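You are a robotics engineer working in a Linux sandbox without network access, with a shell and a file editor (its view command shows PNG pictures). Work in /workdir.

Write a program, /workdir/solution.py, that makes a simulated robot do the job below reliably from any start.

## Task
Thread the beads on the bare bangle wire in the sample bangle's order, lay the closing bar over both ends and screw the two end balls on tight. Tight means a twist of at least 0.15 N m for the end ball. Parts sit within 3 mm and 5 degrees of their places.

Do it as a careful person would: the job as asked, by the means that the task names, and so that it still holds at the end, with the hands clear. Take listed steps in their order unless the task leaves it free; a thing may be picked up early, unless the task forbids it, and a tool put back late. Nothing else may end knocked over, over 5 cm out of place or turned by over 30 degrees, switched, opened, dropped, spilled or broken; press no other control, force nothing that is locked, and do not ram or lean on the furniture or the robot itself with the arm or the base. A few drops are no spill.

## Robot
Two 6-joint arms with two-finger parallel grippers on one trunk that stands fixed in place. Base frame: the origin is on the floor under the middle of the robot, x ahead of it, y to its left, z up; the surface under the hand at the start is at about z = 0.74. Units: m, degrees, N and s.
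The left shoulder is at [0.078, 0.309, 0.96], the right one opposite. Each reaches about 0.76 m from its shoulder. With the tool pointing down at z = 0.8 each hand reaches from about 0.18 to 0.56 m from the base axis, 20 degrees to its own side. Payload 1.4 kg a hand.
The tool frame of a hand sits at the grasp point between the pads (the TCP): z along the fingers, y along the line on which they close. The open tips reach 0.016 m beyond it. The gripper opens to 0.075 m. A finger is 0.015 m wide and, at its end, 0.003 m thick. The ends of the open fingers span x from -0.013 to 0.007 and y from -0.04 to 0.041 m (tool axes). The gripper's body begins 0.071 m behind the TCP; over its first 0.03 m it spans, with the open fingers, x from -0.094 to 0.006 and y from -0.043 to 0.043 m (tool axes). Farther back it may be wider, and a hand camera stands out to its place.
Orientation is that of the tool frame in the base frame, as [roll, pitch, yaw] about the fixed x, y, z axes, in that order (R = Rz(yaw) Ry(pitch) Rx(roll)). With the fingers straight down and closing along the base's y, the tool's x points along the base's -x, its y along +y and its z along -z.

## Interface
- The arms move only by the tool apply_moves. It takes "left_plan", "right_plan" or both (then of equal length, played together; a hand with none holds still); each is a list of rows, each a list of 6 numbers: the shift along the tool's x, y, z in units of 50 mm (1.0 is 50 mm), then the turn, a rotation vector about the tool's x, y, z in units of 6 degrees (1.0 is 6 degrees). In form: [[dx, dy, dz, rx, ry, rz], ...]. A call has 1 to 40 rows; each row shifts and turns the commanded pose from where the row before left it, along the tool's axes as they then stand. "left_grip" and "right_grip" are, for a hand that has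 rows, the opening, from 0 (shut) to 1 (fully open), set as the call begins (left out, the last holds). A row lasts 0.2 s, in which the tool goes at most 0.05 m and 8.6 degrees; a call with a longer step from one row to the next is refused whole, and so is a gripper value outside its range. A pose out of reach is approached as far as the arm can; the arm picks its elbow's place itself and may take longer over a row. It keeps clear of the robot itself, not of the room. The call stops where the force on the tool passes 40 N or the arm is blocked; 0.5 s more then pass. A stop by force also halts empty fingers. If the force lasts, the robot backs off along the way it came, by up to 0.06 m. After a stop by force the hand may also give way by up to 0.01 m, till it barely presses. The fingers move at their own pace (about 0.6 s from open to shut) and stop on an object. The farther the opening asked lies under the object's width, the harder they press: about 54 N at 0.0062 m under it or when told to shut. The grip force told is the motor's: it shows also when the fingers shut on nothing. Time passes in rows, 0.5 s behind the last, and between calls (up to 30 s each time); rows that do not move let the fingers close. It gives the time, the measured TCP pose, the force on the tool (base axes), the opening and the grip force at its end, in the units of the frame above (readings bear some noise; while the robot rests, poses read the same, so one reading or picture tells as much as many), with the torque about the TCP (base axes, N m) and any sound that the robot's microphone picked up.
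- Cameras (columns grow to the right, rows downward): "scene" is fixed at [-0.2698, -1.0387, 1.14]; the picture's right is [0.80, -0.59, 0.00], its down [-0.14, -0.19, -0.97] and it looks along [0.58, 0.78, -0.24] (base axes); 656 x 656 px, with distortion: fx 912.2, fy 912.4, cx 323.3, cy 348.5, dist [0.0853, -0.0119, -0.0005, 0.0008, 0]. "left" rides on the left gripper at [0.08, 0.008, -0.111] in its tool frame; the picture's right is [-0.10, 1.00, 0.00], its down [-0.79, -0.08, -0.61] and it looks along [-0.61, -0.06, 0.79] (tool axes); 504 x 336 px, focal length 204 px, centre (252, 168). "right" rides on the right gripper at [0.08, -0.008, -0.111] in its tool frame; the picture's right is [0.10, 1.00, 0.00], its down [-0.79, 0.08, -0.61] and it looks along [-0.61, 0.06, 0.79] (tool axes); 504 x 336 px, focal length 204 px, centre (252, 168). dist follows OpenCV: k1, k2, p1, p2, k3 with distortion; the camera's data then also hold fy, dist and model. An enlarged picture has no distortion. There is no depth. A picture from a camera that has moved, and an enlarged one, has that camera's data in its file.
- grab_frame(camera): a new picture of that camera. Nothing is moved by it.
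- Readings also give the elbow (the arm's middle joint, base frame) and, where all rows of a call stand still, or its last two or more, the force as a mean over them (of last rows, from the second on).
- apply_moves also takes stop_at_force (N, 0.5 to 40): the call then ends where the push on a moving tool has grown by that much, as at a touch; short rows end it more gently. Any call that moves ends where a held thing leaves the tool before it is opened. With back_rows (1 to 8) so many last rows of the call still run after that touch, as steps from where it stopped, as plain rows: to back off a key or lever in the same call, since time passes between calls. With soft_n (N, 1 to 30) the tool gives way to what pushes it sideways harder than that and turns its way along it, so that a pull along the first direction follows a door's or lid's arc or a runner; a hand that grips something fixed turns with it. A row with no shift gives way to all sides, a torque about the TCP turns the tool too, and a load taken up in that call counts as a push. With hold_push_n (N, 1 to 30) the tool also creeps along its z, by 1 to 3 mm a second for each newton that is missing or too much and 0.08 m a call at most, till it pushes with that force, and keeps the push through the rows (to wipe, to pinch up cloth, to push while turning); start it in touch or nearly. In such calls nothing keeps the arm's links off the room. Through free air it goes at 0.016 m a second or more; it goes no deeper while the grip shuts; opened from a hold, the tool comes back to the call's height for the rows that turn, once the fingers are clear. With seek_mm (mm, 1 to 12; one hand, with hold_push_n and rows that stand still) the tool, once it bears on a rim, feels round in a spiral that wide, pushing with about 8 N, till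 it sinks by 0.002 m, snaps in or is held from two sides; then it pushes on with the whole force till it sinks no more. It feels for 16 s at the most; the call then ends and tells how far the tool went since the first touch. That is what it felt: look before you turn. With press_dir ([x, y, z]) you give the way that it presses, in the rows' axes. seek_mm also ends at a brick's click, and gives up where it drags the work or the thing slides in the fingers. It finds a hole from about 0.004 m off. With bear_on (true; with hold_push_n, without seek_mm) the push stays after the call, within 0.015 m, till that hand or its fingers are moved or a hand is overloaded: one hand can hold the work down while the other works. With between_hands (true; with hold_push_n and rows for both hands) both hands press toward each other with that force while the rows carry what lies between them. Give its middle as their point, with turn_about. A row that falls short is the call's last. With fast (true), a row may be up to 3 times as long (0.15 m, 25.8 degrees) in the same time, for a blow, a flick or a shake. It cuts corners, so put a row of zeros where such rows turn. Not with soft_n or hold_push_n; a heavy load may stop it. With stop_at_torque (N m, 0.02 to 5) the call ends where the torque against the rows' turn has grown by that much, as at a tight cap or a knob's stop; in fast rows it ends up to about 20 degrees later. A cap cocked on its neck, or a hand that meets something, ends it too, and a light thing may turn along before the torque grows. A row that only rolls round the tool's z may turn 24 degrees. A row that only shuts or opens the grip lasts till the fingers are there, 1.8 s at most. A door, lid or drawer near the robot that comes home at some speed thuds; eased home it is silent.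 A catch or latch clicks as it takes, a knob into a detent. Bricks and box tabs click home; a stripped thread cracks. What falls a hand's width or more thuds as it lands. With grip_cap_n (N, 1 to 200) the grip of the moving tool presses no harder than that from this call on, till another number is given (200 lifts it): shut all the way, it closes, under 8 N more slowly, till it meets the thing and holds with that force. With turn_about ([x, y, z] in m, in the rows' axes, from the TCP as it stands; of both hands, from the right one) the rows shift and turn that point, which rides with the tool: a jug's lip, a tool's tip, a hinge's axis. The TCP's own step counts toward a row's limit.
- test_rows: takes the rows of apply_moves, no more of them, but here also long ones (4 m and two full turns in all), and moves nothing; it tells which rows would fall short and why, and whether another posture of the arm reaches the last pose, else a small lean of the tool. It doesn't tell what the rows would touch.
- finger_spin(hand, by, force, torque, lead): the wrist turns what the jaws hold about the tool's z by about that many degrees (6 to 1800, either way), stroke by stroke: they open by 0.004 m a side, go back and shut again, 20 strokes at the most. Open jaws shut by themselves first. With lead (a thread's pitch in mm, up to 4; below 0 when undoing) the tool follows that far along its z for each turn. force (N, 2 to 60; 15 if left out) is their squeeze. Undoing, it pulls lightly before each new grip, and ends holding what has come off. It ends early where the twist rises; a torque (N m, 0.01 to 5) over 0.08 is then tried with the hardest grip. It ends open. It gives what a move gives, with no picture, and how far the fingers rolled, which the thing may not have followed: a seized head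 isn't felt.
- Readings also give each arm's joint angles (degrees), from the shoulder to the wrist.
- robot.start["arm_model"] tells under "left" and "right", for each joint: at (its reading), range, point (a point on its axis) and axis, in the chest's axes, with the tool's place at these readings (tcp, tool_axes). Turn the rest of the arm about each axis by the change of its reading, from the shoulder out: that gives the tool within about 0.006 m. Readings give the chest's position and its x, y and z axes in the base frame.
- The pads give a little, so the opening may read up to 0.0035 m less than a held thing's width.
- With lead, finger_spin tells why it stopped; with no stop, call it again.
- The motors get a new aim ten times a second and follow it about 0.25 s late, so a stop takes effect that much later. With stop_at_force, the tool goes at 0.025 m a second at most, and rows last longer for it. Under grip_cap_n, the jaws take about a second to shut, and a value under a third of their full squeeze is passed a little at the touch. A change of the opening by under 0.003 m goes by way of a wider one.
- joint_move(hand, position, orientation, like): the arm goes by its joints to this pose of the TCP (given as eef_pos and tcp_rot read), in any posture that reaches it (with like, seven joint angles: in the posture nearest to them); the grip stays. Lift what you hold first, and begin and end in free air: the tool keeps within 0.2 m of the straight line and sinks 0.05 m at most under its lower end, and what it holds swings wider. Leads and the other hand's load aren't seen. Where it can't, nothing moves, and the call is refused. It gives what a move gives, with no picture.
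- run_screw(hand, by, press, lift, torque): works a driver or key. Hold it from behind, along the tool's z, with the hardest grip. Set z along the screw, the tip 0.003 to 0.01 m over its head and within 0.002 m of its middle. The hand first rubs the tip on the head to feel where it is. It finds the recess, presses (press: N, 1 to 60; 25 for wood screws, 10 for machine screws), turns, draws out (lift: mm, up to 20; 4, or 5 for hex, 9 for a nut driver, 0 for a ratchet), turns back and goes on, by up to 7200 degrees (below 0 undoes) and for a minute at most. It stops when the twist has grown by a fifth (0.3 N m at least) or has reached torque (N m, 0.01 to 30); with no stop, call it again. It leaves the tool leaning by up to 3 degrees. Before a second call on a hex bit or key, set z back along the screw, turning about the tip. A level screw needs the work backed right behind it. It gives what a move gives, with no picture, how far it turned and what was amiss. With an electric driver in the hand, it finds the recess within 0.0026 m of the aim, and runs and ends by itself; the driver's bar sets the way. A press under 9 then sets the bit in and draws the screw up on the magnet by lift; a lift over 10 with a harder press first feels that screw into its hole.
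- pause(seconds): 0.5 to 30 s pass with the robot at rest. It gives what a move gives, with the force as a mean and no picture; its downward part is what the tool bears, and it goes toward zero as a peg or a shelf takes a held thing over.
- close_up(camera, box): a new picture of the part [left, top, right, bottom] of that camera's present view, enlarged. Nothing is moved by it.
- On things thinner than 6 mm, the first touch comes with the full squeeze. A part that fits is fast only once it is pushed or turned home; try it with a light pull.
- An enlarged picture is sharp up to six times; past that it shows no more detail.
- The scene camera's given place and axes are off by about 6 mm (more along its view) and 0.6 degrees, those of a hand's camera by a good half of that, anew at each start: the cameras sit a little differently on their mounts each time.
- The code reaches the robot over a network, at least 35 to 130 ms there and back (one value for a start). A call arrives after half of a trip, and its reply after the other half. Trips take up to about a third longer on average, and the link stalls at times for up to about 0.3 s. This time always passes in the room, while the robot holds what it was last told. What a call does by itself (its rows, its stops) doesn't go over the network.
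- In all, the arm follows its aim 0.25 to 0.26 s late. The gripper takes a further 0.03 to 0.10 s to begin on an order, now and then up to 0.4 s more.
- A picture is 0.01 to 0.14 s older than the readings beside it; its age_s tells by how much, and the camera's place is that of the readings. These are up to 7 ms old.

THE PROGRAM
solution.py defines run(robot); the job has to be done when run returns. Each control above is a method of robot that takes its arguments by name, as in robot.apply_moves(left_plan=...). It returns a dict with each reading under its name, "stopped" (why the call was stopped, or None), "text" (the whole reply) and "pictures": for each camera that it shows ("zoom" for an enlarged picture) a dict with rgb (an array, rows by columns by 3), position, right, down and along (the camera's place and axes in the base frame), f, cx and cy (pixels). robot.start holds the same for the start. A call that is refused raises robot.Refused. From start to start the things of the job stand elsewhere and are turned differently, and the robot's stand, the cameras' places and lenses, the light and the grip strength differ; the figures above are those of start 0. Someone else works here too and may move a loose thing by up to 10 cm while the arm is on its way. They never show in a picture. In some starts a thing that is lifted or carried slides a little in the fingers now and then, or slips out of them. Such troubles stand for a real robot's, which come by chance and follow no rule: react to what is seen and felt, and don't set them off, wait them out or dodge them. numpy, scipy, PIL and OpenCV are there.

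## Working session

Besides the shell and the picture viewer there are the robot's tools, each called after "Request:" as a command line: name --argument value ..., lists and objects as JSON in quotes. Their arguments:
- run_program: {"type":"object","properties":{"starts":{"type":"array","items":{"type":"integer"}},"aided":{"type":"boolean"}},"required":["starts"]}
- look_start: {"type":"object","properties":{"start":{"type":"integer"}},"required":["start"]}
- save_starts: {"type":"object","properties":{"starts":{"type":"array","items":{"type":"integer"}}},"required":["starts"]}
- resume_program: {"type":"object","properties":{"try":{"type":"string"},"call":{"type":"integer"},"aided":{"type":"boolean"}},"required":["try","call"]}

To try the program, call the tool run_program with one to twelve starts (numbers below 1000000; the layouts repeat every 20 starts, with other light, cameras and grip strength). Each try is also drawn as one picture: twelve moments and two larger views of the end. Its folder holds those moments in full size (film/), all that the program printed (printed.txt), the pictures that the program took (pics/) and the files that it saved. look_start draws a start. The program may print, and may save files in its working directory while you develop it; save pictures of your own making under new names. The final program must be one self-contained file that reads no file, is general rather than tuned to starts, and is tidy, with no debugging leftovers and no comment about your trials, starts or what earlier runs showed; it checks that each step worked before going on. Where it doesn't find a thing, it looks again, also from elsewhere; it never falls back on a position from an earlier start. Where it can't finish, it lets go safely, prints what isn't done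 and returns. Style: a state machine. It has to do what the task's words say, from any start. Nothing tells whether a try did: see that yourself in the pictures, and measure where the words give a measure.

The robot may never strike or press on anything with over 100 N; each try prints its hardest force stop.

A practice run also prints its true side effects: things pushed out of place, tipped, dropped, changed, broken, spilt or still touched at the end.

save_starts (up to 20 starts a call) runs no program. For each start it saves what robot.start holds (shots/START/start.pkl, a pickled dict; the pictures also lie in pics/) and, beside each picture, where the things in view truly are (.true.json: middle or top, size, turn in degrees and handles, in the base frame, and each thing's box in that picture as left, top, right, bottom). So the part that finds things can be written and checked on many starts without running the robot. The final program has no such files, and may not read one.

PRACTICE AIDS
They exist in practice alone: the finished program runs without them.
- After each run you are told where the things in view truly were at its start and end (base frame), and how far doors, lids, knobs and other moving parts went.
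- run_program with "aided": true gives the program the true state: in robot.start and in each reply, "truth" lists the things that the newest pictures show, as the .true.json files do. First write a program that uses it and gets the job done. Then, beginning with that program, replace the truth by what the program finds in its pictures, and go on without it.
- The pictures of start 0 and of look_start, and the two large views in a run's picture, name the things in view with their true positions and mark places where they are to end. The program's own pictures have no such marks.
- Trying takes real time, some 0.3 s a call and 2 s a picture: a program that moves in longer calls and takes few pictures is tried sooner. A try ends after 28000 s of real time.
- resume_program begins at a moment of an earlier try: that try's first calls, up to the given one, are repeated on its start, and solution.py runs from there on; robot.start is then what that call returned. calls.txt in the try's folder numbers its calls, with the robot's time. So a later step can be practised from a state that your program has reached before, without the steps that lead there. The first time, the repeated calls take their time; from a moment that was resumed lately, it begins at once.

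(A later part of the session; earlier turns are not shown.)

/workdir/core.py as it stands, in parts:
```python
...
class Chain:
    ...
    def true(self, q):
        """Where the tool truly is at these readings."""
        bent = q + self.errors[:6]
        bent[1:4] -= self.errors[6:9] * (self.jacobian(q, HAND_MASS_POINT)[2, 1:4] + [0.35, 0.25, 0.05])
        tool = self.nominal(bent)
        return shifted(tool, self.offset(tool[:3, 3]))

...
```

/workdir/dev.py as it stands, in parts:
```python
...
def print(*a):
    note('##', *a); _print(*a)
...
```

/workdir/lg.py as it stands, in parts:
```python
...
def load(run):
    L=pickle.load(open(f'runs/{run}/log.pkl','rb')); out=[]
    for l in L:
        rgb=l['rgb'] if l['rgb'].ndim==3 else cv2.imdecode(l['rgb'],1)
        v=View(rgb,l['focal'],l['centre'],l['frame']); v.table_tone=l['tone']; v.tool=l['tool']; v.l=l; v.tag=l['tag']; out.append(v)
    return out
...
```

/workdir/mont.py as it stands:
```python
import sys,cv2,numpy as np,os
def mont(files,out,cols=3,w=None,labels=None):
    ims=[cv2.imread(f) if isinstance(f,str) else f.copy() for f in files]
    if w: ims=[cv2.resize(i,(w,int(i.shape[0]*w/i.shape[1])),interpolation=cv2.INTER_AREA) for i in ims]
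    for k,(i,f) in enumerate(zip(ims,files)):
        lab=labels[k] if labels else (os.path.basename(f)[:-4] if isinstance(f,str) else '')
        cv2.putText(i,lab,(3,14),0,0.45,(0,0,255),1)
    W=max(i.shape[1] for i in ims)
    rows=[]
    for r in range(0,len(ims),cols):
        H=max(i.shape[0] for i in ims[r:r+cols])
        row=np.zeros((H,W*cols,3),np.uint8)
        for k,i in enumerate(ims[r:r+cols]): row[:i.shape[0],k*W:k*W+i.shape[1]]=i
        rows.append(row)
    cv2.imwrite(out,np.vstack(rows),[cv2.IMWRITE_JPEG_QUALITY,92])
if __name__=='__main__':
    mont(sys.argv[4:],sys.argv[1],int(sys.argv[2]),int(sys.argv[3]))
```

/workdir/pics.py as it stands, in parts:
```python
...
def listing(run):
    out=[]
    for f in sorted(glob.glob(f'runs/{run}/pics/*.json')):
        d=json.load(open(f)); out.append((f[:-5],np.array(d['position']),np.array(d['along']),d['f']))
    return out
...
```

Request:
run_program --starts '[700,703,704,706,707,709,710,712,716,717,718,719]'

```text
start 700: the program ran to its end; ended at 1221 s after 793 calls; force stops 0; side effects: none; picture: runs/040_start700/film.png
truly, at the start (base frame, m): teal bead middle [0.436, -0.423, 0.746], turned 170.0 degrees; white bead middle [0.319, -0.256, 0.746], turned -151.0 degrees; pink bead middle [0.463, 0.197, 0.753], turned -137.0 degrees; yellow bead middle [0.604, -0.072, 0.746], turned -130.0 degrees; white bead middle [0.708, -0.31, 0.746], turned 76.0 degrees; purple bead middle [0.375, 0.134, 0.746], turned 119.0 degrees; teal bead middle [0.554, -0.345, 0.753], turned 118.0 degrees; white bead middle [0.403, -0.029, 0.746], turned 104.0 degrees; pink bead middle [0.337, 0.032, 0.746], turned -112.0 degrees; yellow bead middle [0.42, 0.022, 0.746], turned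 65.0 degrees; white bead middle [0.619, -0.274, 0.746], turned -125.0 degrees; purple bead middle [0.485, 0.316, 0.746], turned 163.0 degrees; closing bar middle [0.607, 0.388, 0.758], turned -56.0 degrees; end ball middle [0.397, -0.084, 0.747], turned -155.0 degrees; end ball middle [0.35, -0.089, 0.747], turned -29.0 degrees; orange bead middle [0.454, -0.277, 0.753], turned -90.0 degrees
truly, at the end (base frame, m): teal bead middle [0.496, -0.07, 0.789], turned 176.0 degrees; white bead middle [0.497, -0.013, 0.836], turned -180.0 degrees; pink bead middle [0.497, -0.015, 0.811], turned -109.0 degrees; yellow bead middle [0.496, -0.086, 0.824], turned -178.0 degrees; white bead middle [0.496, -0.079, 0.799], turned 43.0 degrees; purple bead middle [0.497, -0.086, 0.848], turned 130.0 degrees; teal bead middle [0.497, -0.03, 0.789], turned 154.0 degrees; white bead middle [0.497, -0.021, 0.799], turned 81.0 degrees; pink bead middle [0.496, -0.085, 0.811], turned 177.0 degrees; yellow bead middle [0.497, -0.013, 0.824], turned 42.0 degrees; white bead middle [0.496, -0.086, 0.836], turned -149.0 degrees; purple bead middle [0.497, -0.013, 0.848], turned -180.0 degrees; closing bar middle [0.497, -0.049, 0.857], turned 89.0 degrees; end ball middle [0.497, -0.014, 0.87], turned -164.0 degrees; end ball middle [0.496, -0.086, 0.87], turned -73.0 degrees; bead dish middle [0.478, 0.516, 0.76], turned -90.0 degrees
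Done: the beads match the sample, the bar is on and both end balls are tight

start 703: the program ran to its end; ended at 1583 s after 1040 calls; force stops 0; side effects: none; picture: runs/040_start703/film.png
truly, at the start (base frame, m): teal bead middle [0.566, -0.222, 0.753], turned -134.0 degrees; white bead middle [0.55, -0.026, 0.748], turned -3.0 degrees; pink bead middle [0.624, 0.532, 0.746], turned -139.0 degrees; yellow bead middle [0.656, 0.073, 0.746], turned 148.0 degrees; white bead middle [0.368, -0.022, 0.746], turned -83.0 degrees; purple bead middle [0.365, -0.064, 0.746], turned -26.0 degrees; teal bead middle [0.323, -0.113, 0.746], turned -31.0 degrees; white bead middle [0.514, 0.133, 0.753], turned -151.0 degrees; pink bead middle [0.383, 0.022, 0.746], turned 89.0 degrees; yellow bead middle [0.385, 0.307, 0.746], turned 96.0 degrees; white bead middle [0.445, -0.123, 0.753], turned 28.0 degrees; purple bead middle [0.613, 0.301, 0.753], turned -157.0 degrees; closing bar middle [0.488, 0.434, 0.758], turned -85.0 degrees; end ball middle [0.284, 0.125, 0.747], turned -132.0 degrees; end ball middle [0.56, -0.117, 0.754], turned -136.0 degrees; bare bangle wire middle [0.498, 0.05, 0.821], turned -90.0 degrees
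truly, at the end (base frame, m): teal bead middle [0.496, 0.031, 0.789], turned -177.0 degrees; white bead middle [0.495, 0.014, 0.836], turned -93.0 degrees; pink bead middle [0.497, 0.085, 0.811], turned -172.0 degrees; yellow bead middle [0.494, 0.015, 0.824], turned 150.0 degrees; white bead middle [0.498, 0.086, 0.836], turned -108.0 degrees; purple bead middle [0.495, 0.014, 0.848], turned 18.0 degrees; teal bead middle [0.497, 0.069, 0.789], turned 31.0 degrees; white bead middle [0.497, 0.08, 0.799], turned -82.0 degrees; pink bead middle [0.495, 0.015, 0.811], turned 106.0 degrees; yellow bead middle [0.497, 0.087, 0.824], turned 108.0 degrees; white bead middle [0.495, 0.021, 0.799], turned -16.0 degrees; purple bead middle [0.497, 0.086, 0.848], turned -136.0 degrees; closing bar middle [0.497, 0.05, 0.857], turned 88.0 degrees; end ball middle [0.497, 0.086, 0.87], turned -146.0 degrees; end ball middle [0.495, 0.014, 0.87], turned -113.0 degrees; small parts board middle [0.488, 0.433, 0.748], turned -85.0 degrees
read_sample: the sample cannot be read
read_sample: the sample cannot be read
read_sample: the sample cannot be read
read_sample: the sample cannot be read
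inspect: the purple bead is not where it was
Done: the beads match the sample, the bar is on and both end balls are tight

start 704: the program ran to its end; ended at 1237 s after 752 calls; force stops 0; side effects: none; picture: runs/040_start704/film.png
truly, at the start (base frame, m): teal bead middle [0.369, 0.212, 0.746], turned -84.0 degrees; white bead middle [0.3, -0.166, 0.746], turned -93.0 degrees; pink bead middle [0.704, 0.399, 0.746], turned 106.0 degrees; yellow bead middle [0.65, -0.141, 0.746], turned 10.0 degrees; white bead middle [0.469, -0.039, 0.753], turned -131.0 degrees; purple bead middle [0.648, 0.485, 0.746], turned -6.0 degrees; teal bead middle [0.358, -0.187, 0.746], turned 13.0 degrees; white bead middle [0.692, 0.169, 0.746], turned 165.0 degrees; pink bead middle [0.451, 0.461, 0.746], turned -175.0 degrees; yellow bead middle [0.518, 0.177, 0.746], turned 49.0 degrees; white bead middle [0.399, 0.075, 0.746], turned -75.0 degrees; purple bead middle [0.304, 0.224, 0.746], turned 64.0 degrees; closing bar middle [0.541, 0.534, 0.758], turned -94.0 degrees; end ball middle [0.46, 0.279, 0.754], turned -127.0 degrees; end ball middle [0.418, 0.13, 0.747], turned -74.0 degrees; red bead middle [0.434, -0.027, 0.753], turned -86.0 degrees
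truly, at the end (base frame, m): teal bead middle [0.497, 0.121, 0.789], turned -40.0 degrees; white bead middle [0.495, 0.071, 0.799], turned -46.0 degrees; pink bead middle [0.495, 0.066, 0.811], turned 74.0 degrees; yellow bead middle [0.495, 0.065, 0.824], turned -14.0 degrees; white bead middle [0.496, 0.065, 0.836], turned -171.0 degrees; purple bead middle [0.497, 0.136, 0.848], turned -1.0 degrees; teal bead middle [0.496, 0.081, 0.789], turned -13.0 degrees; white bead middle [0.497, 0.13, 0.799], turned -171.0 degrees; pink bead middle [0.497, 0.136, 0.811], turned -175.0 degrees; yellow bead middle [0.497, 0.136, 0.824], turned 175.0 degrees; white bead middle [0.497, 0.137, 0.836], turned -19.0 degrees; purple bead middle [0.495, 0.064, 0.848], turned 98.0 degrees; closing bar middle [0.496, 0.101, 0.857], turned 89.0 degrees; end ball middle [0.497, 0.137, 0.87], turned -108.0 degrees; end ball middle [0.495, 0.065, 0.87], turned -74.0 degrees; blue bead middle [0.504, 0.338, 0.753], turned -85.0 degrees
Done: the beads match the sample, the bar is on and both end balls are tight

start 706: the program ran to its end; ended at 1550 s after 997 calls; force stops 0; side effects: none; picture: runs/040_start706/film.png
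truly, at the start (base frame, m): teal bead middle [0.59, -0.29, 0.753], turned -131.0 degrees; white bead middle [0.373, -0.279, 0.746], turned -29.0 degrees; pink bead middle [0.803, 0.261, 0.746], turned 65.0 degrees; yellow bead middle [0.585, -0.199, 0.753], turned 49.0 degrees; white bead middle [0.59, -0.127, 0.748], turned 178.0 degrees; purple bead middle [0.477, 0.047, 0.753], turned 121.0 degrees; teal bead middle [0.414, -0.057, 0.746], turned -17.0 degrees; white bead middle [0.46, 0.299, 0.746], turned 106.0 degrees; pink bead middle [0.507, 0.116, 0.753], turned 76.0 degrees; yellow bead middle [0.345, -0.068, 0.746], turned 163.0 degrees; white bead middle [0.372, -0.325, 0.746], turned -175.0 degrees; purple bead middle [0.668, 0.042, 0.746], turned -87.0 degrees; closing bar middle [0.464, 0.391, 0.758], turned -102.0 degrees; end ball middle [0.378, 0.1, 0.747], turned -122.0 degrees; end ball middle [0.385, -0.147, 0.747], turned 4.0 degrees; red bead middle [0.488, -0.175, 0.753], turned -89.0 degrees
truly, at the end (base frame, m): teal bead middle [0.546, -0.069, 0.789], turned -177.0 degrees; white bead middle [0.545, -0.085, 0.836], turned -55.0 degrees; pink bead middle [0.55, -0.014, 0.811], turned 72.0 degrees; yellow bead middle [0.545, -0.085, 0.824], turned 18.0 degrees; white bead middle [0.551, -0.013, 0.836], turned 99.0 degrees; purple bead middle [0.551, -0.012, 0.848], turned 155.0 degrees; teal bead middle [0.549, -0.029, 0.789], turned -24.0 degrees; white bead middle [0.55, -0.019, 0.799], turned 113.0 degrees; pink bead middle [0.545, -0.084, 0.811], turned 68.0 degrees; yellow bead middle [0.55, -0.013, 0.824], turned -138.0 degrees; white bead middle [0.546, -0.078, 0.799], turned 166.0 degrees; purple bead middle [0.545,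 -0.085, 0.848], turned -82.0 degrees; closing bar middle [0.549, -0.049, 0.857], turned 86.0 degrees; end ball middle [0.55, -0.013, 0.87], turned -80.0 degrees; end ball middle [0.545, -0.085, 0.87], turned -27.0 degrees; small parts board middle [0.464, 0.391, 0.748], turned -102.0 degrees
inspect: the pink bead is not where it was
tighten: the end ball is not tight yet
tighten: the end ball is not tight yet
Done: the beads match the sample, the bar is on and both end balls are tight

start 707: the program ran to its end; ended at 1501 s after 927 calls; force stops 0; side effects: none; picture: runs/040_start707/film.png
truly, at the start (base frame, m): teal bead middle [0.308, -0.237, 0.746], turned -103.0 degrees; white bead middle [0.576, -0.255, 0.753], turned -122.0 degrees; pink bead middle [0.415, -0.024, 0.746], turned 133.0 degrees; yellow bead middle [0.69, -0.328, 0.746], turned 57.0 degrees; white bead middle [0.682, 0.015, 0.746], turned 50.0 degrees; purple bead middle [0.352, 0.317, 0.746], turned 39.0 degrees; teal bead middle [0.368, -0.297, 0.746], turned -44.0 degrees; pink bead middle [0.346, 0.002, 0.746], turned 38.0 degrees; yellow bead middle [0.408, 0.223, 0.746], turned 150.0 degrees; white bead middle [0.496, -0.344, 0.753], turned -109.0 degrees; purple bead middle [0.581, 0.09, 0.753], turned 112.0 degrees; closing bar middle [0.417, 0.389, 0.758], turned -104.0 degrees; end ball middle [0.506, 0.019, 0.748], turned 8.0 degrees; end ball middle [0.592, -0.11, 0.747], turned 78.0 degrees; small parts board middle [0.417, 0.389, 0.748], turned -104.0 degrees; bead dish middle [0.478, 0.516, 0.76], turned -90.0 degrees
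truly, at the end (base frame, m): teal bead middle [0.497, -0.027, 0.789], turned -166.0 degrees; white bead middle [0.495, -0.084, 0.836], turned -153.0 degrees; pink bead middle [0.495, -0.082, 0.811], turned 155.0 degrees; yellow bead middle [0.494, -0.084, 0.824], turned 35.0 degrees; white bead middle [0.497, -0.012, 0.836], turned 38.0 degrees; purple bead middle [0.497, -0.011, 0.848], turned 53.0 degrees; teal bead middle [0.495, -0.068, 0.789], turned -28.0 degrees; white bead middle [0.497, -0.018, 0.799], turned 150.0 degrees; pink bead middle [0.497, -0.012, 0.811], turned 90.0 degrees; yellow bead middle [0.497, -0.011, 0.824], turned 175.0 degrees; white bead middle [0.495, -0.077, 0.799], turned -132.0 degrees; purple bead middle [0.494, -0.083, 0.848], turned 115.0 degrees; closing bar middle [0.495, -0.047, 0.857], turned 88.0 degrees; end ball middle [0.497, -0.011, 0.87], turned 69.0 degrees; end ball middle [0.495, -0.083, 0.87], turned 26.0 degrees; small parts board middle [0.417, 0.389, 0.748], turned -104.0 degrees
pick: the teal bead is not where it was
inspect: the teal bead is not where it was
tighten: the end ball is not tight yet
Done: the beads match the sample, the bar is on and both end balls are tight

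start 709: the program ran to its end; ended at 1309 s after 827 calls; force stops 0; side effects: none; picture: runs/040_start709/film.png
truly, at the start (base frame, m): teal bead middle [0.326, -0.239, 0.746], turned 7.0 degrees; white bead middle [0.649, -0.292, 0.746], turned 58.0 degrees; pink bead middle [0.4, 0.0, 0.746], turned 4.0 degrees; yellow bead middle [0.55, -0.228, 0.753], turned -11.0 degrees; white bead middle [0.631, -0.342, 0.746], turned 27.0 degrees; purple bead middle [0.676, 0.252, 0.746], turned -29.0 degrees; teal bead middle [0.302, -0.093, 0.746], turned -16.0 degrees; white bead middle [0.284, 0.085, 0.746], turned -153.0 degrees; pink bead middle [0.604, -0.059, 0.746], turned -48.0 degrees; yellow bead middle [0.601, -0.103, 0.746], turned 35.0 degrees; white bead middle [0.555, -0.183, 0.753], turned 27.0 degrees; purple bead middle [0.556, 0.287, 0.746], turned -157.0 degrees; closing bar middle [0.521, 0.356, 0.758], turned -68.0 degrees; end ball middle [0.322, 0.062, 0.747], turned -11.0 degrees; end ball middle [0.455, -0.397, 0.747], turned 117.0 degrees; bare bangle wire middle [0.498, -0.05, 0.821], turned -90.0 degrees
truly, at the end (base frame, m): teal bead middle [0.497, -0.068, 0.789], turned -41.0 degrees; white bead middle [0.497, -0.083, 0.836], turned 47.0 degrees; pink bead middle [0.498, -0.013, 0.811], turned -20.0 degrees; yellow bead middle [0.497, -0.084, 0.824], turned -37.0 degrees; white bead middle [0.497, -0.077, 0.798], turned 7.0 degrees; purple bead middle [0.497, -0.083, 0.848], turned -37.0 degrees; teal bead middle [0.497, -0.028, 0.789], turned 39.0 degrees; white bead middle [0.498, -0.019, 0.799], turned 172.0 degrees; pink bead middle [0.497, -0.083, 0.811], turned -106.0 degrees; yellow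 bead middle [0.498, -0.012, 0.824], turned 30.0 degrees; white bead middle [0.498, -0.012, 0.836], turned 31.0 degrees; purple bead middle [0.498, -0.012, 0.848], turned -167.0 degrees; closing bar middle [0.498, -0.047, 0.857], turned -90.0 degrees; end ball middle [0.498, -0.012, 0.87], turned 46.0 degrees; end ball middle [0.497, -0.084, 0.87], turned 120.0 degrees; bead dish middle [0.478, 0.516, 0.76], turned -90.0 degrees
pick: the pink bead is not where it was
inspect: the pink bead is not where it was
tighten: the end ball is not tight yet
Done: the beads match the sample, the bar is on and both end balls are tight

start 710: the program ran to its end; ended at 1221 s after 754 calls; force stops 0; side effects: none; picture: runs/040_start710/film.png
truly, at the start (base frame, m): teal bead middle [0.49, -0.086, 0.753], turned -47.0 degrees; white bead middle [0.501, 0.003, 0.753], turned -146.0 degrees; pink bead middle [0.355, 0.268, 0.746], turned -94.0 degrees; yellow bead middle [0.47, -0.205, 0.753], turned 88.0 degrees; white bead middle [0.254, 0.038, 0.746], turned 8.0 degrees; purple bead middle [0.657, 0.394, 0.746], turned -168.0 degrees; teal bead middle [0.51, -0.245, 0.746], turned -14.0 degrees; white bead middle [0.477, 0.28, 0.753], turned 119.0 degrees; pink bead middle [0.303, 0.274, 0.746], turned 15.0 degrees; yellow bead middle [0.336, 0.141, 0.746], turned -70.0 degrees; white bead middle [0.583, -0.09, 0.753], turned 89.0 degrees; purple bead middle [0.631, 0.226, 0.746], turned 101.0 degrees; closing bar middle [0.544, 0.48, 0.758], turned -129.0 degrees; end ball middle [0.389, 0.171, 0.747], turned -99.0 degrees; end ball middle [0.391, 0.046, 0.747], turned 44.0 degrees; orange bead middle [0.454, -0.127, 0.753], turned -90.0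 degrees
truly, at the end (base frame, m): teal bead middle [0.496, 0.12, 0.789], turned -31.0 degrees; white bead middle [0.486, 0.065, 0.836], turned 150.0 degrees; pink bead middle [0.486, 0.066, 0.811], turned -119.0 degrees; yellow bead middle [0.485, 0.065, 0.824], turned 59.0 degrees; white bead middle [0.499, 0.136, 0.836], turned -42.0 degrees; purple bead middle [0.499, 0.136, 0.848], turned -161.0 degrees; teal bead middle [0.489, 0.081, 0.789], turned -25.0 degrees; white bead middle [0.497, 0.13, 0.799], turned 143.0 degrees; pink bead middle [0.498, 0.135, 0.811], turned 83.0 degrees; yellow bead middle [0.499, 0.136, 0.824], turned -27.0 degrees; white bead middle [0.487, 0.072, 0.799], turned 38.0 degrees; purple bead middle [0.486, 0.065, 0.848], turned 81.0 degrees; closing bar middle [0.493, 0.101, 0.857], turned 80.0 degrees; end ball middle [0.499, 0.136, 0.87], turned -58.0 degrees; end ball middle [0.486, 0.065, 0.87], turned 50.0 degrees; blue bead middle [0.501, 0.327, 0.753], turned -90.0 degrees
Done: the beads match the sample, the bar is on and both end balls are tight

start 712: the program ran to its end; ended at 1503 s after 984 calls; force stops 0; side effects: none; picture: runs/040_start712/film.png
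truly, at the start (base frame, m): teal bead middle [0.639, -0.208, 0.746], turned 165.0 degrees; white bead middle [0.535, -0.34, 0.746], turned -136.0 degrees; pink bead middle [0.415, -0.05, 0.746], turned 161.0 degrees; yellow bead middle [0.34, -0.218, 0.746], turned -113.0 degrees; white bead middle [0.599, -0.079, 0.753], turned 30.0 degrees; purple bead middle [0.433, 0.436, 0.746], turned 65.0 degrees; teal bead middle [0.579, -0.276, 0.753], turned 145.0 degrees; white bead middle [0.392, 0.088, 0.746], turned 59.0 degrees; pink bead middle [0.335, 0.227, 0.746], turned 47.0 degrees; yellow bead middle [0.566, 0.279, 0.753], turned 92.0 degrees; white bead middle [0.356, 0.038, 0.746], turned -71.0 degrees; purple bead middle [0.669, 0.007, 0.746], turned 138.0 degrees; closing bar middle [0.555, 0.436, 0.758], turned -88.0 degrees; end ball middle [0.283, 0.276, 0.747], turned -2.0 degrees; end ball middle [0.608, -0.164, 0.754], turned 72.0 degrees; red bead middle [0.486, -0.101, 0.753], turned -94.0 degrees
truly, at the end (base frame, m): teal bead middle [0.495, 0.019, 0.789], turned 176.0 degrees; white bead middle [0.494, -0.03, 0.799], turned -157.0 degrees; pink bead middle [0.494, -0.036, 0.811], turned -165.0 degrees; yellow bead middle [0.494, -0.037, 0.824], turned 163.0 degrees; white bead middle [0.494, -0.037, 0.836], turned -14.0 degrees; purple bead middle [0.495, 0.035, 0.848], turned 70.0 degrees; teal bead middle [0.494, -0.021, 0.789], turned 141.0 degrees; white bead middle [0.495, 0.029, 0.799], turned 121.0 degrees; pink bead middle [0.495, 0.034, 0.811], turned 103.0 degrees; yellow bead middle [0.496, 0.035, 0.824], turned 113.0 degrees; white bead middle [0.495, 0.035, 0.836], turned -99.0 degrees; purple bead middle [0.494, -0.037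, 0.848], turned 148.0 degrees; closing bar middle [0.495, 0.0, 0.857], turned 89.0 degrees; end ball middle [0.495, 0.035, 0.87], turned 86.0 degrees; end ball middle [0.494, -0.037, 0.87], turned 112.0 degrees; bead dish middle [0.478, 0.566, 0.76], turned -90.0 degrees
pick: the yellow bead is not where it was
inspect: the yellow bead is not where it was
start_ball: the end ball has not caught the thread
measure_swing: the end ball is not on the wire
choose: no end ball is in sight
pick: the fingers do not get round the end ball
tighten: the end ball is not tight yet
Done: the beads match the sample, the bar is on and both end balls are tight

start 716: the program ran to its end; ended at 1334 s after 808 calls; force stops 0; side effects: none; picture: runs/040_start716/film.png
truly, at the start (base frame, m): teal bead middle [0.354, -0.058, 0.746], turned 9.0 degrees; white bead middle [0.44, -0.255, 0.748], turned 168.0 degrees; pink bead middle [0.32, 0.416, 0.746], turned -76.0 degrees; yellow bead middle [0.632, 0.044, 0.746], turned -128.0 degrees; white bead middle [0.29, -0.088, 0.746], turned -87.0 degrees; purple bead middle [0.549, 0.252, 0.753], turned -145.0 degrees; teal bead middle [0.378, -0.144, 0.746], turned -174.0 degrees; white bead middle [0.64, 0.184, 0.746], turned 1.0 degrees; pink bead middle [0.402, 0.332, 0.748], turned -107.0 degrees; yellow bead middle [0.409, 0.382, 0.746], turned -73.0 degrees; white bead middle [0.541, -0.245, 0.753], turned 131.0 degrees; purple bead middle [0.684, 0.359, 0.746], turned 138.0 degrees; closing bar middle [0.549, 0.474, 0.758], turned -96.0 degrees; end ball middle [0.284, 0.128, 0.747], turned -77.0 degrees; end ball middle [0.633, -0.064, 0.747], turned 111.0 degrees; red bead middle [0.457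, -0.059, 0.753], turned -92.0 degrees
truly, at the end (base frame, m): teal bead middle [0.497, 0.07, 0.789], turned -11.0 degrees; white bead middle [0.493, 0.021, 0.799], turned -135.0 degrees; pink bead middle [0.499, 0.085, 0.811], turned -107.0 degrees; yellow bead middle [0.492, 0.013, 0.824], turned -104.0 degrees; white bead middle [0.499, 0.086, 0.836], turned -10.0 degrees; purple bead middle [0.493, 0.014, 0.848], turned -152.0 degrees; teal bead middle [0.494, 0.03, 0.789], turned 136.0 degrees; white bead middle [0.498, 0.08, 0.799], turned 32.0 degrees; pink bead middle [0.493, 0.015, 0.811], turned 134.0 degrees; yellow bead middle [0.499, 0.086, 0.824], turned -31.0 degrees; white bead middle [0.492, 0.014, 0.836], turned 112.0 degrees; purple bead middle [0.499, 0.085, 0.848], turned 155.0 degrees; closing bar middle [0.496, 0.05, 0.857], turned 85.0 degrees; end ball middle [0.499, 0.086, 0.87], turned -91.0 degrees; end ball middle [0.492, 0.014, 0.87], turned 147.0 degrees; blue bead middle [0.501, 0.277, 0.753], turned -90.0 degrees
Done: the beads match the sample, the bar is on and both end balls are tight

start 717: the program ran to its end; ended at 1492 s after 946 calls; force stops 0; side effects: none; picture: runs/040_start717/film.png
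truly, at the start (base frame, m): teal bead middle [0.558, -0.238, 0.753], turned -120.0 degrees; white bead middle [0.492, -0.4, 0.746], turned 99.0 degrees; pink bead middle [0.67, 0.069, 0.746], turned -15.0 degrees; yellow bead middle [0.38, -0.147, 0.746], turned -175.0 degrees; white bead middle [0.391, -0.013, 0.746], turned 152.0 degrees; purple bead middle [0.429, -0.104, 0.746], turned -5.0 degrees; teal bead middle [0.348, -0.32, 0.746], turned -29.0 degrees; white bead middle [0.69, 0.205, 0.746], turned 106.0 degrees; pink bead middle [0.574, 0.271, 0.748], turned 179.0 degrees; yellow bead middle [0.388, 0.256, 0.746], turned -137.0 degrees; white bead middle [0.463, -0.113, 0.746], turned -68.0 degrees; purple bead middle [0.629, 0.157, 0.753], turned 25.0 degrees; closing bar middle [0.605, 0.35, 0.758], turned -93.0 degrees; end ball middle [0.434, 0.114, 0.747], turned 44.0 degrees; end ball middle [0.689, -0.193, 0.747], turned 90.0 degrees; red bead middle [0.501, -0.171, 0.753], turned -90.0 degrees
truly, at the end (base frame, m): teal bead middle [0.547, -0.029, 0.789], turned -119.0 degrees; white bead middle [0.547, -0.078, 0.799], turned 87.0 degrees; pink bead middle [0.547, -0.084, 0.811], turned -11.0 degrees; yellow bead middle [0.547, -0.085, 0.824], turned 127.0 degrees; white bead middle [0.547, -0.013, 0.836], turned 128.0 degrees; purple bead middle [0.547, -0.086, 0.848], turned -59.0 degrees; teal bead middle [0.547, -0.069, 0.789], turned -38.0 degrees; white bead middle [0.547, -0.02, 0.799], turned 121.0 degrees; pink bead middle [0.547, -0.014, 0.811], turned 142.0 degrees; yellow bead middle [0.547, -0.013, 0.824], turned -132.0 degrees; white bead middle [0.547, -0.085, 0.836], turned -113.0 degrees; purple bead middle [0.547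, -0.013, 0.848], turned 54.0 degrees; closing bar middle [0.547, -0.05, 0.857], turned 90.0 degrees; end ball middle [0.547, -0.013, 0.87], turned 93.0 degrees; end ball middle [0.547, -0.085, 0.87], turned 70.0 degrees; orange bead middle [0.504, -0.278, 0.753], turned -90.0 degrees
tighten: the end ball is not tight yet
Done: the beads match the sample, the bar is on and both end balls are tight

start 718: the program ran to its end; ended at 1307 s after 826 calls; force stops 0; side effects: none; picture: runs/040_start718/film.png
truly, at the start (base frame, m): teal bead middle [0.584, -0.463, 0.746], turned 97.0 degrees; white bead middle [0.301, -0.238, 0.746], turned 144.0 degrees; pink bead middle [0.335, 0.245, 0.746], turned 5.0 degrees; yellow bead middle [0.702, -0.06, 0.746], turned 91.0 degrees; white bead middle [0.454, -0.402, 0.746], turned -72.0 degrees; purple bead middle [0.522, 0.141, 0.753], turned -4.0 degrees; teal bead middle [0.51, -0.207, 0.753], turned -87.0 degrees; white bead middle [0.464, 0.132, 0.753], turned 19.0 degrees; pink bead middle [0.348, 0.392, 0.746], turned -85.0 degrees; yellow bead middle [0.332, 0.011, 0.746], turned -11.0 degrees; white bead middle [0.317, -0.298, 0.746], turned -123.0 degrees; purple bead middle [0.598, -0.009, 0.746], turned -99.0 degrees; closing bar middle [0.538, 0.392, 0.758], turned -113.0 degrees; end ball middle [0.264, 0.141, 0.747], turned -67.0 degrees; end ball middle [0.521, -0.32, 0.754], turned -136.0 degrees; red bead middle [0.451, -0.185, 0.753], turned -87.0 degrees
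truly, at the end (base frame, m): teal bead middle [0.494, -0.071, 0.789], turned 81.0 degrees; white bead middle [0.499, -0.015, 0.836], turned 106.0 degrees; pink bead middle [0.493, -0.086, 0.811], turned 8.0 degrees; yellow bead middle [0.493, -0.087, 0.824], turned 44.0 degrees; white bead middle [0.493, -0.08, 0.799], turned -80.0 degrees; purple bead middle [0.499, -0.015, 0.848], turned 32.0 degrees; teal bead middle [0.497, -0.031, 0.789], turned -81.0 degrees; white bead middle [0.498, -0.021, 0.799], turned 48.0 degrees; pink bead middle [0.499, -0.016, 0.811], turned -100.0 degrees; yellow bead middle [0.499, -0.015, 0.824], turned -40.0 degrees; white bead middle [0.493, -0.087, 0.836], turned 162.0 degrees; purple bead middle [0.493, -0.087, 0.848], turned -100.0 degrees; closing bar middle [0.496, -0.051, 0.857], turned 85.0 degrees; end ball middle [0.499, -0.015, 0.87], turned -116.0 degrees; end ball middle [0.493, -0.087, 0.87], turned -148.0 degrees; bead dish middle [0.478, 0.516, 0.76], turned -90.0 degrees
tighten: the end ball is not tight yet
Done: the beads match the sample, the bar is on and both end balls are tight

start 719: the program ran to its end; ended at 1387 s after 887 calls; force stops 0; side effects: none; picture: runs/040_start719/film.png
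truly, at the start (base frame, m): teal bead middle [0.322, -0.183, 0.746], turned 128.0 degrees; white bead middle [0.615, -0.286, 0.746], turned -114.0 degrees; pink bead middle [0.374, 0.198, 0.746], turned -36.0 degrees; yellow bead middle [0.659, 0.0, 0.746], turned -115.0 degrees; white bead middle [0.32, -0.251, 0.746], turned -69.0 degrees; purple bead middle [0.371, -0.082, 0.746], turned 62.0 degrees; teal bead middle [0.549, -0.35, 0.753], turned 67.0 degrees; white bead middle [0.602, -0.012, 0.746], turned -87.0 degrees; pink bead middle [0.39, 0.132, 0.746], turned 9.0 degrees; yellow bead middle [0.398, 0.376, 0.746], turned 94.0 degrees; white bead middle [0.554, -0.416, 0.746], turned 64.0 degrees; purple bead middle [0.326, 0.236, 0.746], turned -68.0 degrees; closing bar middle [0.558, 0.377, 0.758], turned -57.0 degrees; end ball middle [0.578, 0.186, 0.754], turned 5.0 degrees; end ball middle [0.653, -0.344, 0.747], turned 16.0 degrees; red bead middle [0.451, -0.171, 0.753], turned -90.0 degrees
truly, at the end (base frame, m): teal bead middle [0.496, -0.029, 0.789], turned 126.0 degrees; white bead middle [0.497, -0.086, 0.836], turned -138.0 degrees; pink bead middle [0.495, -0.015, 0.811], turned 9.0 degrees; yellow bead middle [0.498, -0.086, 0.824], turned -112.0 degrees; white bead middle [0.495, -0.014, 0.836], turned -93.0 degrees; purple bead middle [0.498, -0.086, 0.848], turned 90.0 degrees; teal bead middle [0.497, -0.07, 0.789], turned 35.0 degrees; white bead middle [0.495, -0.02, 0.799], turned -27.0 degrees; pink bead middle [0.498, -0.085, 0.811], turned 16.0 degrees; yellow bead middle [0.495, -0.014, 0.824], turned 99.0 degrees; white bead middle [0.497, -0.079, 0.799], turned 53.0 degrees; purple bead middle [0.495, -0.013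, 0.848], turned -4.0 degrees; closing bar middle [0.496, -0.049, 0.857], turned -88.0 degrees; end ball middle [0.495, -0.014, 0.87], turned 55.0 degrees; end ball middle [0.497, -0.086, 0.87], turned 13.0 degrees; orange bead middle [0.454, -0.277, 0.753], turned -90.0 degrees
tighten: the end ball is not tight yet
tighten: the end ball is not tight yet
Done: the beads match the sample, the bar is on and both end balls are tight
```

```bash
cd /workdir && cp solution.py old/solution_040.py; ls runs/040_start710 runs/040_start710/film; ls runs/040_start703/pics | head -60; cat show.py pics.py
```

```text
runs/040_start710:
calls.txt
film
film.png
pics
printed.txt
solution.py

runs/040_start710/film:
00_0s.png
01_35s.png
02_96s.png
03_148s.png
04_214s.png
05_300s.png
06_378s.png
07_534s.png
08_732s.png
09_954s.png
10_1065s.png
11_1221s.png
000_left.json
000_left.png
000_right.json
000_right.png
000_scene.json
000_scene.png
005_zoom.json
005_zoom.png
006_zoom.json
006_zoom.png
008_zoom.json
008_zoom.png
009_zoom.json
009_zoom.png
011_zoom.json
011_zoom.png
012_zoom.json
012_zoom.png
015_zoom.json
015_zoom.png
016_zoom.json
016_zoom.png
018_zoom.json
018_zoom.png
019_zoom.json
019_zoom.png
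021_zoom.json
021_zoom.png
022_zoom.json
022_zoom.png
025_zoom.json
025_zoom.png
026_zoom.json
026_zoom.png
030_zoom.json
030_zoom.png
031_zoom.json
031_zoom.png
033_zoom.json
033_zoom.png
034_zoom.json
034_zoom.png
036_zoom.json
036_zoom.png
037_zoom.json
037_zoom.png
040_zoom.json
040_zoom.png
041_zoom.json
041_zoom.png
043_zoom.json
043_zoom.png
044_zoom.json
044_zoom.png
046_zoom.json
046_zoom.png
047_zoom.json
047_zoom.png
050_zoom.json
050_zoom.png
import core
from lg import *
def draw(v,gain=1.0):
    im=np.clip(bgr(v)*gain,0,255).astype(np.uint8); best={}
    best=v.l.get('dots',{})
    for name,(sup,P) in best.items():
        for p in P[::2 if name=="JOINED" else 1]: cv2.circle(im,tuple(np.round(np.clip(p,-999,999)*16).astype(int).tolist()),9,(0,255,0),-1,cv2.LINE_AA,4)
    if v.tool is not None: im=np.ascontiguousarray(im[::-1,::-1])
    return im,' '.join(f'{b[0]:.2f}' for b in best.values())
def show(items,cols=5,out='tmp/a.jpg',width=1750):
    d=[draw(v) for _,v in items]
    mont([x[0] if x[0].shape[0]<400 else x[0][110:547] for x in d],out,cols,min(504,width//cols),[f"{i} {v.tag} {x[1]}" for (i,v),x in zip(items,d)])
if __name__=='__main__':
    a=sys.argv[1:]; cols=int(a.pop()) if len(a)%2 else 5; items=[]
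    for run,idx in zip(a[::2],a[1::2]):
        L=load(run); items+=[(i,L[i]) for i in eval(idx) if i<len(L)]
    show(items,cols)
import json,glob,sys,numpy as np,cv2
from mont import mont
def listing(run):
    out=[]
    for f in sorted(glob.glob(f'runs/{run}/pics/*.json')):
        d=json.load(open(f)); out.append((f[:-5],np.array(d['position']),np.array(d['along']),d['f']))
    return out
if __name__=='__main__':
    run=sys.argv[1]; X=np.array(eval(sys.argv[2])); r=float(sys.argv[3])
    L=[l for l in listing(run) if np.linalg.norm(l[1]-X)<r][:15]
    for l in L: print(l[0].split('/')[-1],l[1],l[2],round(l[3]))
    mont([np.ascontiguousarray(cv2.imread(l[0]+'.png')[::-1,::-1]) for l in L],'tmp/a.jpg',4,440,[l[0].split('/')[-1] for l in L])
```

View /workdir/runs/040_start710/film.png

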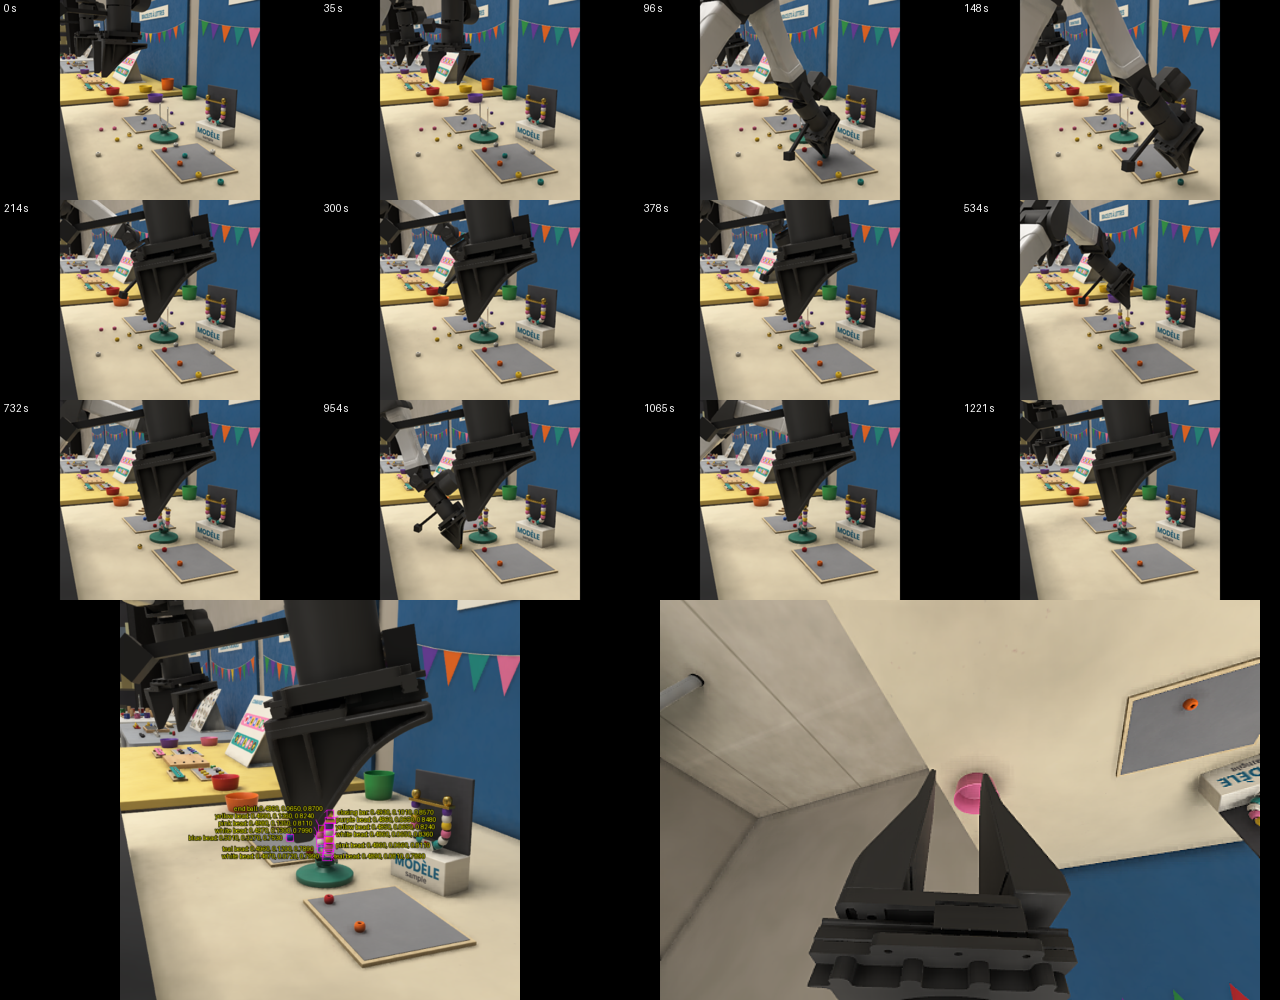

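```bash
cd /workdir && ls start0/pics shots | head -40; python3 - <<'E'
import json,glob
f=sorted(glob.glob('shots/10/pics/*true.json'))
print(f)
d=json.load(open(f[-1]))
print(type(d), (d.keys() if isinstance(d,dict) else len(d)))
for t in (d if isinstance(d,list) else d.get('things',d)):
    print(t)
E
tail -5 runs/040_start710/printed.txt; grep -c . runs/040_start710/calls.txt
```

```text
shots:
0
1
10
11
12
13
14
15
16
17
18
19
2
3
4
5
6
7
8
9

start0/pics:
000_left.json
000_left.png
000_right.json
000_right.png
000_scene.json
000_scene.png
['shots/10/pics/000_left.true.json', 'shots/10/pics/000_right.true.json', 'shots/10/pics/000_scene.true.json']
<class 'dict'> dict_keys(['time_s', 'things'])
{'name': 'teal bead', 'centre': [0.49, -0.086, 0.753], 'size': [0.016, 0.016, 0.012], 'yaw': -47.0, 'tilt': 0, 'foot_top_z': [0.747, 0.759], 'box': [469, 503, 487, 520]}
{'name': 'white bead', 'centre': [0.501, 0.003, 0.753], 'size': [0.016, 0.016, 0.012], 'yaw': -146.0, 'tilt': 0, 'foot_top_z': [0.747, 0.759], 'box': [454, 468, 470, 483]}
{'name': 'pink bead', 'centre': [0.355, 0.268, 0.746], 'size': [0.016, 0.016, 0.012], 'yaw': -94.0, 'tilt': 0, 'foot_top_z': [0.74, 0.752], 'box': [294, 407, 306, 418]}
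{'name': 'yellow bead', 'centre': [0.47, -0.205, 0.753], 'size': [0.016, 0.016, 0.012], 'yaw': 88.0, 'tilt': 0, 'foot_top_z': [0.747, 0.759], 'box': [490, 564, 511, 585]}
{'name': 'white bead', 'centre': [0.254, 0.038, 0.746], 'size': [0.016, 0.016, 0.012], 'yaw': 8.0, 'tilt': 0, 'foot_top_z': [0.74, 0.752], 'box': [220, 474, 235, 489]}
{'name': 'purple bead', 'centre': [0.657, 0.394, 0.746], 'size': [0.016, 0.016, 0.012], 'yaw': -168.0, 'tilt': 0, 'foot_top_z': [0.74, 0.752], 'box': [480, 374, 492, 384]}
{'name': 'teal bead', 'centre': [0.51, -0.245, 0.746], 'size': [0.016, 0.016, 0.012], 'yaw': -14.0, 'tilt': 0, 'foot_top_z': [0.74, 0.752], 'box': [557, 594, 579, 617]}
{'name': 'white bead', 'centre': [0.477, 0.28, 0.753], 'size': [0.016, 0.016, 0.012], 'yaw': 119.0, 'tilt': 0, 'foot_top_z': [0.747, 0.759], 'box': [380, 396, 392, 406]}
{'name': 'pink bead', 'centre': [0.303, 0.274, 0.746], 'size': [0.016, 0.016, 0.012], 'yaw': 15.0, 'tilt': 0, 'foot_top_z': [0.74, 0.752], 'box': [255, 407, 267, 418]}
{'name': 'yellow bead', 'centre': [0.336, 0.141, 0.746], 'size': [0.016, 0.016, 0.012], 'yaw': -70.0, 'tilt': 0, 'foot_top_z': [0.74, 0.752], 'box': [289, 438, 301, 452]}
{'name': 'white bead', 'centre': [0.583, -0.09, 0.753], 'size': [0.016, 0.016, 0.012], 'yaw': 89.0, 'tilt': 0, 'foot_top_z': [0.747, 0.759], 'box': [564, 500, 583, 516]}
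{'name': 'purple bead', 'centre': [0.631, 0.226, 0.746], 'size': [0.016, 0.016, 0.012], 'yaw': 101.0, 'tilt': 0, 'foot_top_z': [0.74, 0.752], 'box': [501, 407, 514, 418]}
{'name': 'closing bar', 'centre': [0.544, 0.48, 0.758], 'size': [0.092, 0.016, 0.005], 'yaw': -129.0, 'tilt': 0, 'foot_top_z': [0.756, 0.761], 'box': [384, 353, 418, 369]}
{'name': 'end ball', 'centre': [0.389, 0.171, 0.747], 'size': [0.016, 0.016, 0.015], 'yaw': -99.0, 'tilt': 0, 'foot_top_z': [0.74, 0.755], 'box': [328, 426, 341, 441]}
{'name': 'end ball', 'centre': [0.391, 0.046, 0.747], 'size': [0.016, 0.016, 0.015], 'yaw': 44.0, 'tilt': 0, 'foot_top_z': [0.74, 0.755], 'box': [345, 463, 360, 479]}
{'name': 'orange bead', 'centre': [0.454, -0.127, 0.753], 'size': [0.016, 0.016, 0.012], 'yaw': -90.0, 'tilt': 0, 'foot_top_z': [0.747, 0.759], 'box': [444, 524, 462, 542]}
Done: the beads match the sample, the bar is on and both end balls are tight
754
```

View /workdir/start0/pics/000_scene.png

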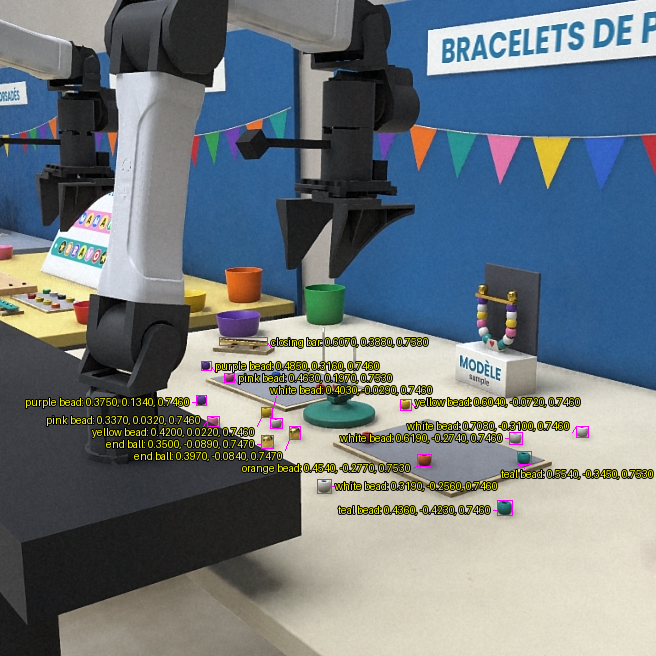

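```bash
cd /workdir && head -5 runs/040_start710/calls.txt | cut -c1-250; grep -n -i "torque" runs/040_start710/calls.txt | cut -c1-60,200-420 | tail -50 | head -50
```

```text
1 1.4 s apply_moves
2 4.2 s apply_moves
3 6.0 s apply_moves
4 6.0 s close_up
5 6.1 s close_up
```

```bash
cd /workdir && python3 - <<'E'
from pics import *
L=listing('040_start703')
for l in L[28:75]: print(l[0].split('/')[-1],np.round(l[1],3),np.round(l[2],2),round(l[3]))
E
```

```text
047_zoom [ 0.246 -0.2    1.044] [ 0.83  0.46 -0.31] 382
050_zoom [ 0.257 -0.142  1.111] [ 0.39  0.47 -0.79] 382
051_zoom [ 0.257 -0.142  1.111] [ 0.39  0.47 -0.79] 382
055_zoom [0.363 0.057 0.998] [ 0.9  -0.04 -0.44] 630
063_zoom [0.216 0.37  1.12 ] [ 0.47  0.16 -0.87] 382
064_zoom [0.216 0.37  1.12 ] [ 0.47  0.16 -0.87] 382
067_zoom [0.341 0.431 1.086] [ 0.63  0.23 -0.74] 382
068_zoom [0.341 0.431 1.086] [ 0.63  0.23 -0.74] 382
070_zoom [0.383 0.442 1.048] [ 0.8   0.31 -0.51] 382
071_zoom [0.383 0.442 1.048] [ 0.8   0.31 -0.51] 382
073_zoom [0.406 0.282 1.076] [ 0.82 -0.14 -0.55] 382
074_zoom [0.406 0.282 1.076] [ 0.82 -0.14 -0.55] 382
077_zoom [0.322 0.31  1.001] [ 1.   -0.04 -0.06] 382
078_zoom [0.322 0.31  1.001] [ 1.   -0.04 -0.06] 382
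080_zoom [0.274 0.283 1.044] [ 0.93 -0.06 -0.36] 382
081_zoom [0.274 0.283 1.045] [ 0.93 -0.06 -0.36] 382
083_zoom [0.307 0.239 1.111] [ 0.53 -0.26 -0.81] 382
084_zoom [0.307 0.239 1.111] [ 0.53 -0.26 -0.81] 382
088_zoom [ 0.205 -0.382  1.114] [ 0.52 -0.25 -0.82] 382
089_zoom [ 0.205 -0.382  1.114] [ 0.52 -0.25 -0.82] 382
091_zoom [ 0.329 -0.44   1.078] [ 0.69 -0.32 -0.65] 382
092_zoom [ 0.329 -0.44   1.078] [ 0.69 -0.32 -0.65] 382
095_zoom [ 0.369 -0.459  1.049] [ 0.83 -0.38 -0.41] 382
096_zoom [ 0.369 -0.459  1.049] [ 0.83 -0.38 -0.41] 382
098_zoom [ 0.393 -0.284  1.08 ] [ 0.89  0.07 -0.44] 382
099_zoom [ 0.394 -0.284  1.08 ] [ 0.89  0.07 -0.44] 382
1001_zoom [ 0.373 -0.027  0.931] [ 0.87  0.35 -0.34] 1227
1011_zoom [ 0.373 -0.027  0.932] [ 0.88  0.34 -0.34] 1227
101_zoom [ 0.311 -0.315  1.007] [ 1.   -0.01  0.05] 382
1023_zoom [ 0.374 -0.028  0.929] [ 0.87  0.35 -0.34] 1227
1029_zoom [ 0.374 -0.028  0.93 ] [ 0.88  0.34 -0.34] 1227
102_zoom [ 0.311 -0.315  1.007] [ 1.   -0.01  0.05] 382
1035_zoom [ 0.374 -0.028  0.931] [ 0.87  0.35 -0.34] 1227
1041_zoom [ 0.375 -0.028  0.929] [ 0.87  0.35 -0.34] 1227
1048_zoom [ 0.375 -0.028  0.932] [ 0.88  0.34 -0.34] 1227
1055_zoom [ 0.374 -0.026  0.932] [ 0.88  0.34 -0.34] 1227
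105_zoom [ 0.264 -0.284  1.045] [ 0.97  0.   -0.25] 382
1062_zoom [ 0.376 -0.028  0.93 ] [ 0.87  0.35 -0.34] 1227
106_zoom [ 0.264 -0.284  1.045] [ 0.97  0.   -0.25] 382
1070_zoom [ 0.374 -0.028  0.928] [ 0.88  0.35 -0.34] 1227
1076_zoom [ 0.376 -0.029  0.932] [ 0.88  0.35 -0.34] 1227
1082_zoom [0.382 0.077 0.928] [ 0.84 -0.41 -0.36] 1227
1088_zoom [0.387 0.093 0.929] [ 0.79 -0.5  -0.36] 1227
108_zoom [ 0.297 -0.237  1.11 ] [ 0.61  0.23 -0.76] 382
1095_zoom [0.364 0.061 0.994] [ 0.9  -0.04 -0.44] 625
1097_zoom [0.328 0.066 0.945] [ 0.99 -0.07 -0.13] 513
109_zoom [ 0.297 -0.237  1.11 ] [ 0.61  0.23 -0.76] 382
```

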